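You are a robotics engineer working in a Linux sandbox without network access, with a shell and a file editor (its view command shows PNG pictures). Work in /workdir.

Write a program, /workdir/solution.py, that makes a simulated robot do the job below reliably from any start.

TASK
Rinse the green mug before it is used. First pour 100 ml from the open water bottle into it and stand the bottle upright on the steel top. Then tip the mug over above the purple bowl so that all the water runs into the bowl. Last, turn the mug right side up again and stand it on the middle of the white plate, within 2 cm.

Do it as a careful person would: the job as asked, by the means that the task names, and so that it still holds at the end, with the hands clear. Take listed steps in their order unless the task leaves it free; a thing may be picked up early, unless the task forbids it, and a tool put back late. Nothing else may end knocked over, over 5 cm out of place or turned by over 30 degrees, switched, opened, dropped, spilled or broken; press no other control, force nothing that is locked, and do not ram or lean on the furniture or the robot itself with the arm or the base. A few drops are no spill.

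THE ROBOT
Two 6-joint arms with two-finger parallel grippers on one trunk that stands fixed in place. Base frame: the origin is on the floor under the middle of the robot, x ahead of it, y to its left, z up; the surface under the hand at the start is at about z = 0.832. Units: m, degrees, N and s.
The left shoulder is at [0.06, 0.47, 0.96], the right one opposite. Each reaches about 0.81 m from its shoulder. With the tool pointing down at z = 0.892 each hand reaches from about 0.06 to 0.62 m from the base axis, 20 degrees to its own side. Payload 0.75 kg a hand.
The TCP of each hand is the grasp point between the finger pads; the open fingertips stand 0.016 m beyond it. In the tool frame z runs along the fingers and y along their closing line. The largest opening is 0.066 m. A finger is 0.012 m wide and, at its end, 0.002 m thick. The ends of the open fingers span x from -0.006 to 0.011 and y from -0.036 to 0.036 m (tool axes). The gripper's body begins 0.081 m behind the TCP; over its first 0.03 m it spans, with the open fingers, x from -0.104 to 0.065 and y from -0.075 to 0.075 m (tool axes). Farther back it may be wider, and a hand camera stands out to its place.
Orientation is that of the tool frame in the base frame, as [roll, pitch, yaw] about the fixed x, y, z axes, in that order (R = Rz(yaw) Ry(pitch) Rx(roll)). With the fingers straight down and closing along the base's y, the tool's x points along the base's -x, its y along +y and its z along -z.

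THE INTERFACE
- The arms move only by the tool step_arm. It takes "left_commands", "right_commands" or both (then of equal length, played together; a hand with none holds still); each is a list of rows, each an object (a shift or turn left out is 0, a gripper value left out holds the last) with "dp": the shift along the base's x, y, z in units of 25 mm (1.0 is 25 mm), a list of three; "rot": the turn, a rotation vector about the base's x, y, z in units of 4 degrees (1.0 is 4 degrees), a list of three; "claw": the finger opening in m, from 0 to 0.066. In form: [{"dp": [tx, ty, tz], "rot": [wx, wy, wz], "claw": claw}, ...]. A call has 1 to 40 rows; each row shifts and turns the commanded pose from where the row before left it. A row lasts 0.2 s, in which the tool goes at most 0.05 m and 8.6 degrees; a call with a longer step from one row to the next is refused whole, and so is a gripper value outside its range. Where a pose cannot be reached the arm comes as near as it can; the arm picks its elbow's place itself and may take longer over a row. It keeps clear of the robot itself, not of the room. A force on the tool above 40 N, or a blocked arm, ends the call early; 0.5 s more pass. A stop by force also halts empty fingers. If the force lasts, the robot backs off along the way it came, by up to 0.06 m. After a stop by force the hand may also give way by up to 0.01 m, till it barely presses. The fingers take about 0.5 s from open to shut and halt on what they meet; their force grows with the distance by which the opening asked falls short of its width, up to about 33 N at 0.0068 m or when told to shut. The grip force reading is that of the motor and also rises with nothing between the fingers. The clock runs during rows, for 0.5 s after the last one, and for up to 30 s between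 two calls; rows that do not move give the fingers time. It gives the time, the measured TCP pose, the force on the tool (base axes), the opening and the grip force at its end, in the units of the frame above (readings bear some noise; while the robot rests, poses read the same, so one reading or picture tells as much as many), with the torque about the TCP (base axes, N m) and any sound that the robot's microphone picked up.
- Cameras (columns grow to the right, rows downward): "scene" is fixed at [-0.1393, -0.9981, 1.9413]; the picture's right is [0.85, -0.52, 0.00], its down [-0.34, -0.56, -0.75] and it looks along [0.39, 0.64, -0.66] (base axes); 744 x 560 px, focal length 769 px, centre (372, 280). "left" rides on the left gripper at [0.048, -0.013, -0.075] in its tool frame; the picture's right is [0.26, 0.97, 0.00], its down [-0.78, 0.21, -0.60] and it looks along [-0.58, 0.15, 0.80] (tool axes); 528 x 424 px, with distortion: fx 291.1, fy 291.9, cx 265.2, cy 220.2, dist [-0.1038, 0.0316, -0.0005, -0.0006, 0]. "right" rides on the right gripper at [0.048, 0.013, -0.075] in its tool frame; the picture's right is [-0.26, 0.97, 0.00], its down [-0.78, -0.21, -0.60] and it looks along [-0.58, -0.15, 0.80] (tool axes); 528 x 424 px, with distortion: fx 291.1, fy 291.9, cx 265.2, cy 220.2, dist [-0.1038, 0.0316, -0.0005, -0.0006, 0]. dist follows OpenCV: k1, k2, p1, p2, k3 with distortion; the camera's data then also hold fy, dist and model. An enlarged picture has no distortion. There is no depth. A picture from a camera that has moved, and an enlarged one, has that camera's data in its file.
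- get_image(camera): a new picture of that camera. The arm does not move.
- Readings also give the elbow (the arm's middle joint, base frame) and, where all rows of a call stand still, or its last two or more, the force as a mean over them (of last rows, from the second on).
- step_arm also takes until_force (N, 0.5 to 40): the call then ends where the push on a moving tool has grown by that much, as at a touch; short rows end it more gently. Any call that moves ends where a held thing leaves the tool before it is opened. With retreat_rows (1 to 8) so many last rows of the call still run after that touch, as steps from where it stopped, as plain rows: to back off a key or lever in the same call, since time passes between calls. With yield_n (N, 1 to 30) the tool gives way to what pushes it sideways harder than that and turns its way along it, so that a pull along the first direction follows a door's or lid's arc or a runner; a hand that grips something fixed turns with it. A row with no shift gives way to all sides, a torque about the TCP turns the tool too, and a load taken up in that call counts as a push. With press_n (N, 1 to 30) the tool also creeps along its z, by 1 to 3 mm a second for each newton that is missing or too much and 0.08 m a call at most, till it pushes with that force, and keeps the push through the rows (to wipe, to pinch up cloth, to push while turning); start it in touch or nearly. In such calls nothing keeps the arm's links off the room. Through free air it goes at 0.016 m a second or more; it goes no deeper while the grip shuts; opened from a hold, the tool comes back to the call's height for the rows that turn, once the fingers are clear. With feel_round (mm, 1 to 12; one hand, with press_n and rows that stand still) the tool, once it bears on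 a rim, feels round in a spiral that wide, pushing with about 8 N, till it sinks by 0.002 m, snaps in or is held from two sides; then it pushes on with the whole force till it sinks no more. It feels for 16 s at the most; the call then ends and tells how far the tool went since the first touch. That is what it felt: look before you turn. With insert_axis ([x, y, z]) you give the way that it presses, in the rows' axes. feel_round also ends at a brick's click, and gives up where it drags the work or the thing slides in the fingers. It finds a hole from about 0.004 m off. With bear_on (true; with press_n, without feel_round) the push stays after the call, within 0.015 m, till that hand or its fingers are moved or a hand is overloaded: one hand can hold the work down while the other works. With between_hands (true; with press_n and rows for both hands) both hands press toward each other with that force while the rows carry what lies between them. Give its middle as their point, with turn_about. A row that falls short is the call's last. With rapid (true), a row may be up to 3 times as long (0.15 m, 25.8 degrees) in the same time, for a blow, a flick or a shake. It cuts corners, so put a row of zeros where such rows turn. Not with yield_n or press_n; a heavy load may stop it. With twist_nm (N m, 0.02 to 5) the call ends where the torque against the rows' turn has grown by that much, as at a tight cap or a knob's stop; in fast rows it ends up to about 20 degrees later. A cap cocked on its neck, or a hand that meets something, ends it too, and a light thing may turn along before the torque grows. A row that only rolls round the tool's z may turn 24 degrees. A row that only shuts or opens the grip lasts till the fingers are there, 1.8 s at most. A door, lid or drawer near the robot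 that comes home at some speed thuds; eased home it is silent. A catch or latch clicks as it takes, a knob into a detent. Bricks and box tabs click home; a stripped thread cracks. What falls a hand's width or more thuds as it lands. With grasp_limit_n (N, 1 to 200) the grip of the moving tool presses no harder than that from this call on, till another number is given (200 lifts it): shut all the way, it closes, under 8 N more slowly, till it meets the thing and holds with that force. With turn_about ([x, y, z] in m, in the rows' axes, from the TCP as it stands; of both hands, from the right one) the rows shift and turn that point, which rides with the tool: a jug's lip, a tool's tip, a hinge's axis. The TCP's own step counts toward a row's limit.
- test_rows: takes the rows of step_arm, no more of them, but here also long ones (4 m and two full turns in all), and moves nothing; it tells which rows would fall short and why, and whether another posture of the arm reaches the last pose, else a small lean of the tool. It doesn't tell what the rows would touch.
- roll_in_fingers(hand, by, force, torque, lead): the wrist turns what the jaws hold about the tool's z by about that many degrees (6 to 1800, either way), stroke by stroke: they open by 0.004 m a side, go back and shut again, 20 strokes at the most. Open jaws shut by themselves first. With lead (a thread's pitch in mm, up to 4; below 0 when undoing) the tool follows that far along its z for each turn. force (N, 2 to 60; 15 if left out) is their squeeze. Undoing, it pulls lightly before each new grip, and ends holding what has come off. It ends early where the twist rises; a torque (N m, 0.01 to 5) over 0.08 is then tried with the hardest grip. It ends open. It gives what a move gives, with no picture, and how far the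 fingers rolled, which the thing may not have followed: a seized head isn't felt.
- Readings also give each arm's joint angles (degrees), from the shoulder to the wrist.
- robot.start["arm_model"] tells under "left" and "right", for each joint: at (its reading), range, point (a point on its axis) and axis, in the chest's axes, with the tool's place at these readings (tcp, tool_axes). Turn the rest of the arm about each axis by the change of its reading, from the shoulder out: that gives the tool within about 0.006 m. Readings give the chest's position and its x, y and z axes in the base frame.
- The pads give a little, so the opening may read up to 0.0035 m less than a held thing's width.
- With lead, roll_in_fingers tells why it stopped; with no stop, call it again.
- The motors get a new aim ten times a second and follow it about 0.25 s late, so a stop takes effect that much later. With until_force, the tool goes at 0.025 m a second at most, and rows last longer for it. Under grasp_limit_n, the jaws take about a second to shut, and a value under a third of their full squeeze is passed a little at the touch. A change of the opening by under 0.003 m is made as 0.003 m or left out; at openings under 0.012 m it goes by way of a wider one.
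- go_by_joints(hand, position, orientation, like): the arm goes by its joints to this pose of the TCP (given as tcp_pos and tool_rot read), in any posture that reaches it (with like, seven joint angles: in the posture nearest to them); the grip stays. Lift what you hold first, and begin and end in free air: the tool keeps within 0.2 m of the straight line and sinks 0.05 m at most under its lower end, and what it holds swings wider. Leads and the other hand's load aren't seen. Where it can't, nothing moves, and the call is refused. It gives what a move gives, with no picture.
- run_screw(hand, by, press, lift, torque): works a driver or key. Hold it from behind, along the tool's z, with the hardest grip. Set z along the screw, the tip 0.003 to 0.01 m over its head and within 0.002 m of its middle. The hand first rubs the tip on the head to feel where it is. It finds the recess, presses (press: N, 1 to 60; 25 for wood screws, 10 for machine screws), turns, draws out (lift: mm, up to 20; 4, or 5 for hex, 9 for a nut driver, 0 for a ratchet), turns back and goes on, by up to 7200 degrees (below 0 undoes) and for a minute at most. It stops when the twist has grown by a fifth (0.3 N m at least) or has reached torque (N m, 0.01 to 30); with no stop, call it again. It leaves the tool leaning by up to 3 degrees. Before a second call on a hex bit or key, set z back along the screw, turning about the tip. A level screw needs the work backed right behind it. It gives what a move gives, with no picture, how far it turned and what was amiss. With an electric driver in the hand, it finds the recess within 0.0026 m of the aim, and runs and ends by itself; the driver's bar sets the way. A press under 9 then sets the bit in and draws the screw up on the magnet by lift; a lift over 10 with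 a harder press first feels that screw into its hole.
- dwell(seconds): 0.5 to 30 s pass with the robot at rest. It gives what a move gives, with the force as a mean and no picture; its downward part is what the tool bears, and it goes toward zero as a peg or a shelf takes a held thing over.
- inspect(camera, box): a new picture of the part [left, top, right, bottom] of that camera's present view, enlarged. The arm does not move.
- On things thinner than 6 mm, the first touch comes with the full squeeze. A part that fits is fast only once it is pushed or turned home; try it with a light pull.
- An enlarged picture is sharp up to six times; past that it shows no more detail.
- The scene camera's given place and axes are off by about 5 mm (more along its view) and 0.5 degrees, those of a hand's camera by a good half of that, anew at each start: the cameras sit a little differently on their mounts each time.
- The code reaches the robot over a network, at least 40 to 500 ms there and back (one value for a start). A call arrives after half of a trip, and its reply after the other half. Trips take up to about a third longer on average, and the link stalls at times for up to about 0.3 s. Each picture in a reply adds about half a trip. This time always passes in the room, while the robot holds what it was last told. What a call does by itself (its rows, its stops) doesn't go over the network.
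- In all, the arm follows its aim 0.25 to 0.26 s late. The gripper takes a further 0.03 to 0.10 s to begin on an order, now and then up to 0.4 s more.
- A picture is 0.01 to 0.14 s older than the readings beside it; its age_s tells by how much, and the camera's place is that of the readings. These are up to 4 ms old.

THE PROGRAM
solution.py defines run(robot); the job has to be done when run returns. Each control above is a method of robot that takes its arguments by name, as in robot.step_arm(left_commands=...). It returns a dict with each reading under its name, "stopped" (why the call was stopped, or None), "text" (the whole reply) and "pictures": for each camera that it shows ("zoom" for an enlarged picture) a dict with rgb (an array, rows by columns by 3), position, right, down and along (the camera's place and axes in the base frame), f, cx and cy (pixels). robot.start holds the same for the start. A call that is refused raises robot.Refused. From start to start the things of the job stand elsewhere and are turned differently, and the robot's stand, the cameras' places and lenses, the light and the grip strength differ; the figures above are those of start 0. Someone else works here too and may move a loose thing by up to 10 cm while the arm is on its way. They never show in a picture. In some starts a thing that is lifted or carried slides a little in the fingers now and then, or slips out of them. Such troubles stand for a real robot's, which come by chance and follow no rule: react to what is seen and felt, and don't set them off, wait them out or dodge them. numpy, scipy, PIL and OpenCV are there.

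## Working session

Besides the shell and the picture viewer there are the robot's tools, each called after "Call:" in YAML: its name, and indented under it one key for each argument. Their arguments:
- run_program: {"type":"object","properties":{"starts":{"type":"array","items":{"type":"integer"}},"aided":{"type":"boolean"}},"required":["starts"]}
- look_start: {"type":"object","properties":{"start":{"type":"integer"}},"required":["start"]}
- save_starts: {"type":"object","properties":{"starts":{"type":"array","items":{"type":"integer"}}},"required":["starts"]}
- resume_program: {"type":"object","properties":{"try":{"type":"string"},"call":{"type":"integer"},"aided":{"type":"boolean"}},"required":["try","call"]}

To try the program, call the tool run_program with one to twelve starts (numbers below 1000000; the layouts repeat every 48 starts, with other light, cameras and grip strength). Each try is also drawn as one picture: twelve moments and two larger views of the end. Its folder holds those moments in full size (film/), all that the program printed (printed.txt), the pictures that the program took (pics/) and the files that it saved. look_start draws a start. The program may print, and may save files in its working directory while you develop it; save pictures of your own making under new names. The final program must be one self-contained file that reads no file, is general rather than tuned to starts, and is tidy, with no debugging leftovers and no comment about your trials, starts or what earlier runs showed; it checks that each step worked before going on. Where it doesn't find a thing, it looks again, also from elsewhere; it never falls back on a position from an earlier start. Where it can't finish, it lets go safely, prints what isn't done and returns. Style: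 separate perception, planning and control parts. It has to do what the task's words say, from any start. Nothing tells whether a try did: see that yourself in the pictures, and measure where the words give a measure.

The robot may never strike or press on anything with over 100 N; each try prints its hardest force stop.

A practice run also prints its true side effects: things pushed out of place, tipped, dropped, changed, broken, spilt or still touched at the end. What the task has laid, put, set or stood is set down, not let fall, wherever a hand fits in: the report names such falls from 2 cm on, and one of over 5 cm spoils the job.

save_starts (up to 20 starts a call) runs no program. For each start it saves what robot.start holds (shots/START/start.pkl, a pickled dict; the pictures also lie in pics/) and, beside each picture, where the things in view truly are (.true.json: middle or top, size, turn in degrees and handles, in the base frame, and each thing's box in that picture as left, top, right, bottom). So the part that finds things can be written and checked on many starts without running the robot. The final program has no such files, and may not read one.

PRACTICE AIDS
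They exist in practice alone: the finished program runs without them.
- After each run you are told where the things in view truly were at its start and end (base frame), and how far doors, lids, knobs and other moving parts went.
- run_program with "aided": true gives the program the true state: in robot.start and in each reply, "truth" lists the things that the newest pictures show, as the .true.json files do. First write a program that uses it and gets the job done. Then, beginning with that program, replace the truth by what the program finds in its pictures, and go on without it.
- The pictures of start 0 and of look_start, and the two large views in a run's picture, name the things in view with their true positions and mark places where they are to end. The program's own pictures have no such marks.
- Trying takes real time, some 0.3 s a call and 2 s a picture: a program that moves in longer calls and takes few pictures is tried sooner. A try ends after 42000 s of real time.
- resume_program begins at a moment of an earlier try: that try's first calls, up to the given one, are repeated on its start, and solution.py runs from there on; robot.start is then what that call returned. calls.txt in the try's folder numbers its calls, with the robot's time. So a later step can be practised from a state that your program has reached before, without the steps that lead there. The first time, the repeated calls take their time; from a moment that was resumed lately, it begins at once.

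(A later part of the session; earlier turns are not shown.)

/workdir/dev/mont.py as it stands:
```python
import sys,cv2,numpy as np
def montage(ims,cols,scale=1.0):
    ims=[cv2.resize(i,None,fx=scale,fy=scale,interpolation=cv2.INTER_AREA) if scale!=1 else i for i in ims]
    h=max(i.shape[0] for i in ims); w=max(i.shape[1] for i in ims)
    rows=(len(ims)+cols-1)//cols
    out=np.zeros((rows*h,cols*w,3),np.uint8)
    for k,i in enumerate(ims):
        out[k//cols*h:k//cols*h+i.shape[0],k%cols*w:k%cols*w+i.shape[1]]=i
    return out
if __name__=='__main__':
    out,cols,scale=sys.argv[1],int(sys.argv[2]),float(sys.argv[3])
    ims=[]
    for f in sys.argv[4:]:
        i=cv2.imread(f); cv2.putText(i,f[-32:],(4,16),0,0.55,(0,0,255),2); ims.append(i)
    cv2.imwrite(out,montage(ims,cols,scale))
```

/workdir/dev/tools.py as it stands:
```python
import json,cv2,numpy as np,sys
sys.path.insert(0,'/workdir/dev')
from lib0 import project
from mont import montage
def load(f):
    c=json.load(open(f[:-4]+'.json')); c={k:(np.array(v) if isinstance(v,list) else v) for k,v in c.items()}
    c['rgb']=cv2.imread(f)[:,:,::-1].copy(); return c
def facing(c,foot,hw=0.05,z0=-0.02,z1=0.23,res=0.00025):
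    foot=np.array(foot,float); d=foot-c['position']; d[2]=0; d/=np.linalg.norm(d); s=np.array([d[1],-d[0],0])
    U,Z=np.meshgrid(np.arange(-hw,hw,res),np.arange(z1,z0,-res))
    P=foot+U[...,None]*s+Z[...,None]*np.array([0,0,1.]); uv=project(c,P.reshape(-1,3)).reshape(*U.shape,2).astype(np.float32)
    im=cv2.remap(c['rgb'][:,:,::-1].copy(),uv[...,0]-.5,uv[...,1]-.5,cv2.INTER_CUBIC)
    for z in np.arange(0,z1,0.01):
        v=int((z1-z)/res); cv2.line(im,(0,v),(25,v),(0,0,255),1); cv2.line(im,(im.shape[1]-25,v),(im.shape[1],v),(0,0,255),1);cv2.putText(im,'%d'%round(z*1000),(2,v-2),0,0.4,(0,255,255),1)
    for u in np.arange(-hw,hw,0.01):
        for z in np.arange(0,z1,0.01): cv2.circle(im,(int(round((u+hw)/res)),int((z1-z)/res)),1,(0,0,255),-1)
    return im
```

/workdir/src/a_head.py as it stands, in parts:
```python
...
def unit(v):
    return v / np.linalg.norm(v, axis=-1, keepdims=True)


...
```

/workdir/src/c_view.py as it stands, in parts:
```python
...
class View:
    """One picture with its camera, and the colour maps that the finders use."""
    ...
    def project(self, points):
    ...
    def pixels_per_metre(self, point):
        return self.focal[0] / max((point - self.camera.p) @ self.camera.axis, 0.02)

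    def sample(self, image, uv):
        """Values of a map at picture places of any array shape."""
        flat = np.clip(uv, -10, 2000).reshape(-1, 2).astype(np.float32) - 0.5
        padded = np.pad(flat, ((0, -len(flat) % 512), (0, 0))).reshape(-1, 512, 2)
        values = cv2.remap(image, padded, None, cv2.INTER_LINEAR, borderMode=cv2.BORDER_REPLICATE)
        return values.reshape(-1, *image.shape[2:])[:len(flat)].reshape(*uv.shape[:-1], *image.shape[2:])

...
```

View /workdir/dev/m1.png

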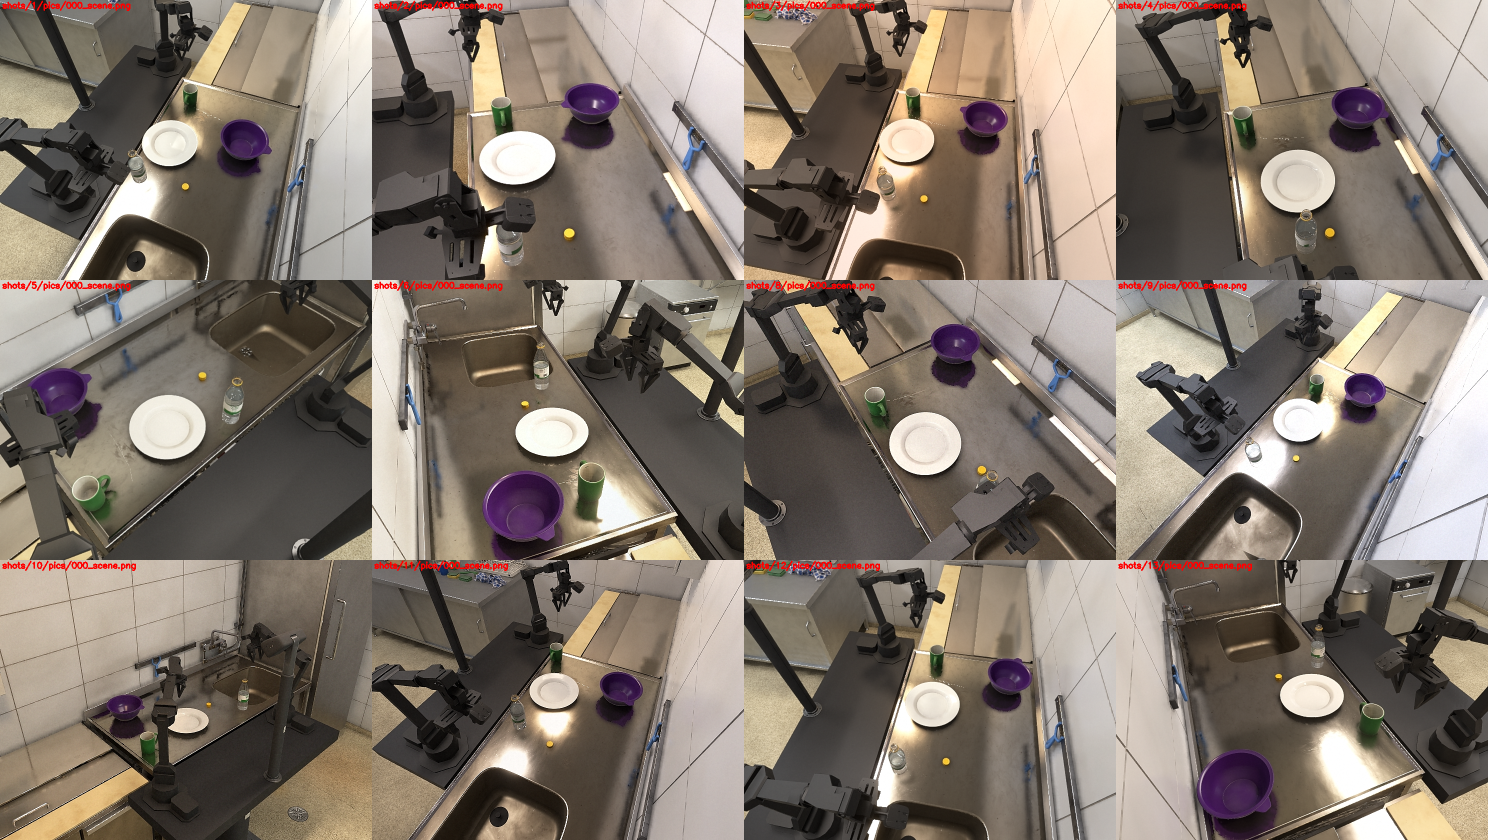

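```bash
cd /workdir; python3 dev/mont.py dev/m1.png 4 0.7 runs/010_start7/pics/{058,100,105,108}_zoom.png runs/011_start7/pics/{003,006,011,014}_zoom.png; python3 - <<'E'
import json,numpy as np
rows=[]
for s in range(48):
    T={t['name'].split()[-1]:t for t in json.load(open(f'shots/{s}/pics/000_scene.true.json'))['things']}
    g=lambda n:(T[n].get('centre') or T[n].get('top'))[:2] if n in T else None
    print(s,*[f"{n[:2]}{g(n)}" for n in('bottle','mug','plate','bowl','lid','top')],T['mug']['yaw'] if 'mug' in T else None,T['top']['size'] if 'top' in T else None)
E
```

```text
0 bo[0.446, -0.427] mu[0.251, 0.098] pl[0.37, -0.137] bo[0.662, 0.16] li[0.48, -0.3] to[0.54, -0.06] -90.0 [0.76, 0.62]
1 bo[0.273, -0.28] mu[0.307, 0.229] pl[0.325, -0.066] bo[0.665, 0.037] li[0.48, -0.25] to[0.54, -0.01] -90.0 [0.76, 0.62]
2 bo[0.36, -0.284] mu[0.388, 0.311] pl[0.42, 0.09] bo[0.736, 0.289] li[0.53, -0.25] to[0.59, -0.01] -90.0 [0.76, 0.62]
3 bo[0.327, -0.253] mu[0.319, 0.286] pl[0.341, 0.039] bo[0.696, 0.197] li[0.48, -0.25] to[0.54, -0.01] -90.0 [0.76, 0.62]
4 bo[0.394, -0.216] mu[0.273, 0.319] pl[0.426, 0.02] bo[0.752, 0.265] liNone to[0.54, 0.04] -90.0 [0.76, 0.62]
5 bo[0.267, -0.187] mu[0.342, 0.34] pl[0.385, 0.014] bo[0.725, 0.224] li[0.48, -0.25] to[0.54, -0.01] -90.0 [0.76, 0.62]
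6 bo[0.371, -0.415] mu[0.403, 0.18] pl[0.43, -0.092] bo[0.615, 0.241] li[0.48, -0.3] to[0.54, -0.06] -90.0 [0.76, 0.62]
7 bo[0.439, -0.342] mu[0.449, 0.295] pl[0.468, -0.03] bo[0.723, 0.259] li[0.48, -0.25] to[0.54, -0.01] -90.0 [0.76, 0.62]
8 bo[0.421, -0.334] mu[0.287, 0.18] pl[0.364, -0.049] bo[0.724, 0.272] li[0.48, -0.25] to[0.54, -0.01] -90.0 [0.76, 0.62]
9 bo[0.335, -0.413] mu[0.33, 0.098] pl[0.37, -0.113] bo[0.567, 0.199] li[0.48, -0.3] to[0.54, -0.06] -90.0 [0.76, 0.62]
10 bo[0.31, -0.385] mu[0.383, 0.303] pl[0.43, -0.005] bo[0.732, 0.21] li[0.48, -0.25] toNone -90.0 None
11 bo[0.299, -0.211] mu[0.244, 0.313] pl[0.358, 0.058] bo[0.695, 0.158] li[0.48, -0.25] to[0.54, -0.01] -90.0 [0.76, 0.62]
12 bo[0.288, -0.21] mu[0.343, 0.417] pl[0.37, 0.133] bo[0.736, 0.342] liNone to[0.54, 0.09] -90.0 [0.76, 0.62]
13 bo[0.27, -0.176] mu[0.258, 0.254] pl[0.392, 0.033] bo[0.771, 0.364] liNone to[0.54, 0.09] -90.0 [0.76, 0.62]
14 bo[0.32, -0.253] mu[0.257, 0.195] pl[0.413, -0.035] bo[0.736, 0.156] li[0.48, -0.25] to[0.54, -0.01] -90.0 [0.76, 0.62]
15 bo[0.3, -0.323] mu[0.298, 0.231] pl[0.37, 0.004] bo[0.692, 0.181] li[0.48, -0.25] to[0.54, -0.01] -90.0 [0.76, 0.62]
16 bo[0.295, -0.357] mu[0.273, 0.256] pl[0.331, -0.03] bo[0.681, 0.127] li[0.48, -0.25] toNone -90.0 None
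17 bo[0.35, -0.289] mu[0.278, 0.212] pl[0.33, -0.074] bo[0.687, 0.242] li[0.48, -0.25] to[0.54, -0.01] -90.0 [0.76, 0.62]
18 bo[0.314, -0.373] mu[0.25, 0.227] pl[0.32, 0.014] bo[0.698, 0.174] li[0.48, -0.35] to[0.54, -0.11] -90.0 [0.76, 0.62]
19 bo[0.348, -0.319] mu[0.355, 0.234] pl[0.37, -0.048] bo[0.678, 0.133] li[0.48, -0.3] to[0.54, -0.06] -90.0 [0.76, 0.62]
20 bo[0.383, -0.164] mu[0.418, 0.364] pl[0.434, 0.087] bo[0.745, 0.303] liNone to[0.54, 0.09] -90.0 [0.76, 0.62]
21 bo[0.258, -0.261] mu[0.282, 0.256] pl[0.462, -0.029] bo[0.689, 0.278] li[0.48, -0.25] to[0.54, -0.01] -90.0 [0.76, 0.62]
22 bo[0.394, -0.165] mu[0.399, 0.381] pl[0.42, 0.103] bo[0.76, 0.322] liNone to[0.59, 0.04] -90.0 [0.76, 0.62]
23 bo[0.361, -0.216] mu[0.316, 0.223] pl[0.37, 0.007] bo[0.729, 0.172] li[0.48, -0.25] to[0.54, -0.01] -90.0 [0.76, 0.62]
24 bo[0.305, -0.291] mu[0.305, 0.234] pl[0.398, -0.057] bo[0.752, 0.19] li[0.48, -0.25] to[0.54, -0.01] -90.0 [0.76, 0.62]
25 bo[0.322, -0.256] mu[0.342, 0.307] pl[0.388, 0.012] bo[0.737, 0.197] liNone to[0.54, 0.04] -90.0 [0.76, 0.62]
26 bo[0.388, -0.261] mu[0.397, 0.308] pl[0.426, 0.038] bo[0.75, 0.218] liNone to[0.54, 0.09] -90.0 [0.76, 0.62]
27 bo[0.333, -0.277] mu[0.345, 0.276] pl[0.406, 0.001] bo[0.725, 0.17] li[0.53, -0.3] to[0.59, -0.06] -90.0 [0.76, 0.62]
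28 bo[0.361, -0.284] mu[0.277, 0.322] pl[0.321, 0.078] bo[0.648, 0.245] li[0.48, -0.25] to[0.54, -0.01] -90.0 [0.76, 0.62]
29 bo[0.444, -0.314] mu[0.33, 0.266] pl[0.372, -0.049] bo[0.711, 0.212] li[0.53, -0.25] to[0.59, -0.01] -90.0 [0.76, 0.62]
30 bo[0.36, -0.153] mu[0.375, 0.367] pl[0.436, 0.102] bo[0.759, 0.317] liNone to[0.54, 0.09] -90.0 [0.76, 0.62]
31 bo[0.346, -0.215] mu[0.332, 0.376] pl[0.385, 0.056] bo[0.561, 0.345] liNone to[0.59, 0.04] -90.0 [0.76, 0.62]
32 bo[0.344, -0.11] mu[0.353, 0.395] pl[0.447, 0.07] bo[0.776, 0.33] liNone to[0.54, 0.09] -90.0 [0.76, 0.62]
33 bo[0.424, -0.337] mu[0.352, 0.195] pl[0.448, -0.03] bo[0.739, 0.198] li[0.53, -0.25] to[0.59, -0.01] -90.0 [0.76, 0.62]
34 bo[0.257, -0.242] mu[0.303, 0.21] pl[0.318, -0.03] bo[0.643, 0.169] li[0.48, -0.25] to[0.54, -0.01] -90.0 [0.76, 0.62]
35 bo[0.463, -0.326] mu[0.422, 0.226] pl[0.453, -0.03] bo[0.762, 0.256] li[0.48, -0.25] to[0.54, -0.01] -90.0 [0.76, 0.62]
36 bo[0.31, -0.33] mu[0.273, 0.242] pl[0.317, -0.077] bo[0.697, 0.205] li[0.48, -0.25] toNone -90.0 None
37 bo[0.392, -0.394] mu[0.365, 0.261] pl[0.393, -0.062] bo[0.681, 0.11] li[0.48, -0.25] to[0.54, -0.01] -90.0 [0.76, 0.62]
38 bo[0.293, -0.257] mu[0.375, 0.317] pl[0.395, 0.074] bo[0.772, 0.309] liNone to[0.59, 0.04] -90.0 [0.76, 0.62]
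39 bo[0.467, -0.296] mu[0.368, 0.276] pl[0.419, -0.022] bo[0.718, 0.334] liNone to[0.54, 0.04] -90.0 [0.76, 0.62]
40 bo[0.361, -0.351] mu[0.256, 0.216] pl[0.369, -0.024] bo[0.535, 0.271] li[0.48, -0.25] to[0.54, -0.01] -90.0 [0.76, 0.62]
41 bo[0.393, -0.282] mu[0.305, 0.287] pl[0.403, 0.045] bo[0.763, 0.246] liNone to[0.54, 0.09] -90.0 [0.76, 0.62]
42 bo[0.372, -0.23] mu[0.308, 0.177] pl[0.341, -0.03] bo[0.531, 0.279] li[0.48, -0.25] to[0.54, -0.01] -90.0 [0.76, 0.62]
43 bo[0.272, -0.213] mu[0.341, 0.301] pl[0.449, 0.003] bo[0.726, 0.181] li[0.48, -0.25] to[0.54, -0.01] -90.0 [0.76, 0.62]
44 bo[0.341, -0.155] mu[0.399, 0.29] pl[0.42, 0.05] bo[0.716, 0.152] li[0.53, -0.25] to[0.59, -0.01] -90.0 [0.76, 0.62]
45 bo[0.435, -0.25] mu[0.268, 0.19] pl[0.37, -0.022] bo[0.68, 0.089] liNone to[0.54, -0.11] -90.0 [0.76, 0.62]
46 bo[0.304, -0.232] mu[0.368, 0.379] pl[0.42, 0.072] bo[0.776, 0.336] liNone to[0.59, 0.14] -90.0 [0.76, 0.62]
47 bo[0.445, -0.291] mu[0.376, 0.142] pl[0.42, -0.086] bo[0.702, 0.158] liNone to[0.59, -0.01] -90.0 [0.76, 0.62]
```

View /workdir/dev/m1.png

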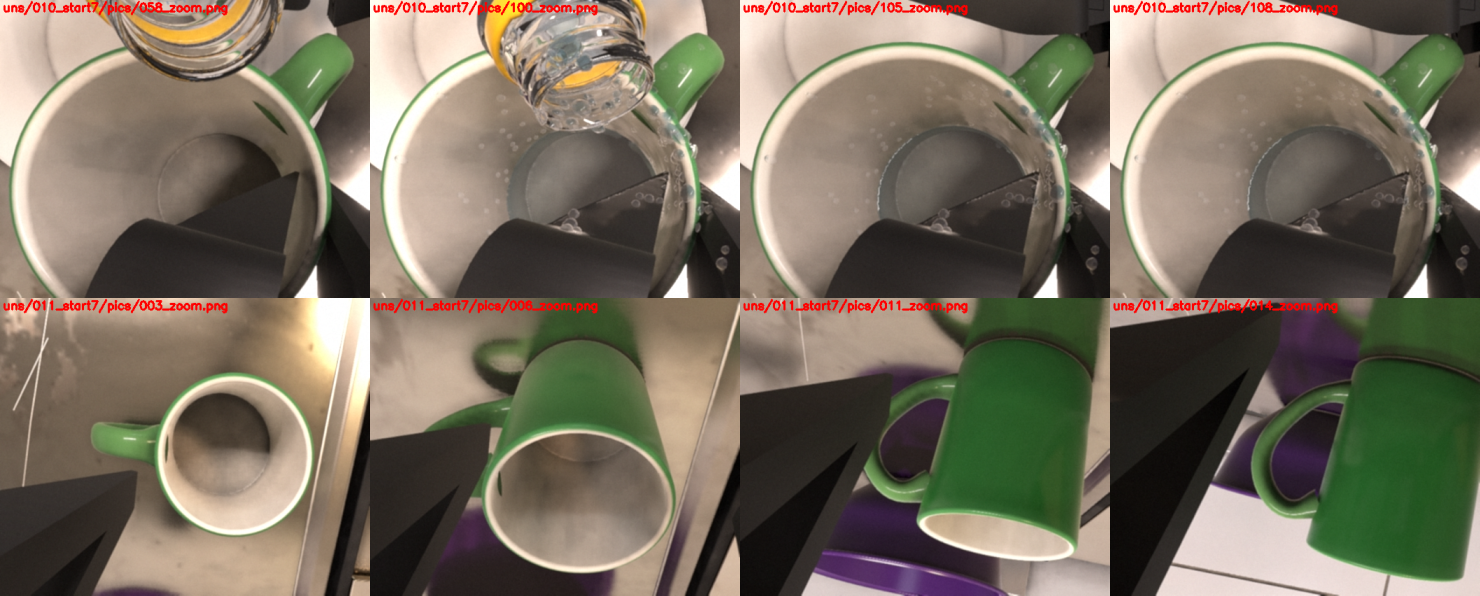

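```bash
cd /workdir; cat > dev/base.py <<'E'
import sys,pickle,json,glob,time,os; sys.path.insert(0,'/workdir/dev')
for f in sorted(glob.glob('/workdir/src/*.py')): exec(compile(open(f).read(),f,'exec'))
from tools import load,montage,facing
np.set_printoptions(precision=3,suppress=True,linewidth=200)
def shot(s):
    r=pickle.load(open(f'/workdir/shots/{s}/start.pkl','rb')); T={}
    for c in('scene','left','right'):
        for t in json.load(open(f'/workdir/shots/{s}/pics/000_{c}.true.json'))['things']: T[t['name'].split()[-1]]=t
    return r,T
E
cat > dev/t1.py <<'E'
exec(open('/workdir/dev/base.py').read())
ims=[]
for s in range(48):
    r,T=shot(s); c=r['pictures']['scene']; v=View(c); b=np.array(T['bottle']['centre']); b[2]=TOP_Z
    d=b-v.camera.p; d[2]=0; d=unit(d); side=np.array([d[1],-d[0],0])
    U,Z=np.meshgrid(np.arange(-.055,.055,.0012),np.arange(.26,-.05,-.0012))
    im=v.sample(v.rgb,v.project(b+U[...,None]*side+Z[...,None]*UP))[:,:,::-1].astype(np.uint8).copy()
    cv2.putText(im,'%d %d'%(s,v.pixels_per_metre(b)),(2,12),0,.4,(0,0,255),1); ims.append(im)
cv2.imwrite('dev/m1.png',montage(ims,16))
E
python3 dev/t1.py
```

```text
(no output)
```

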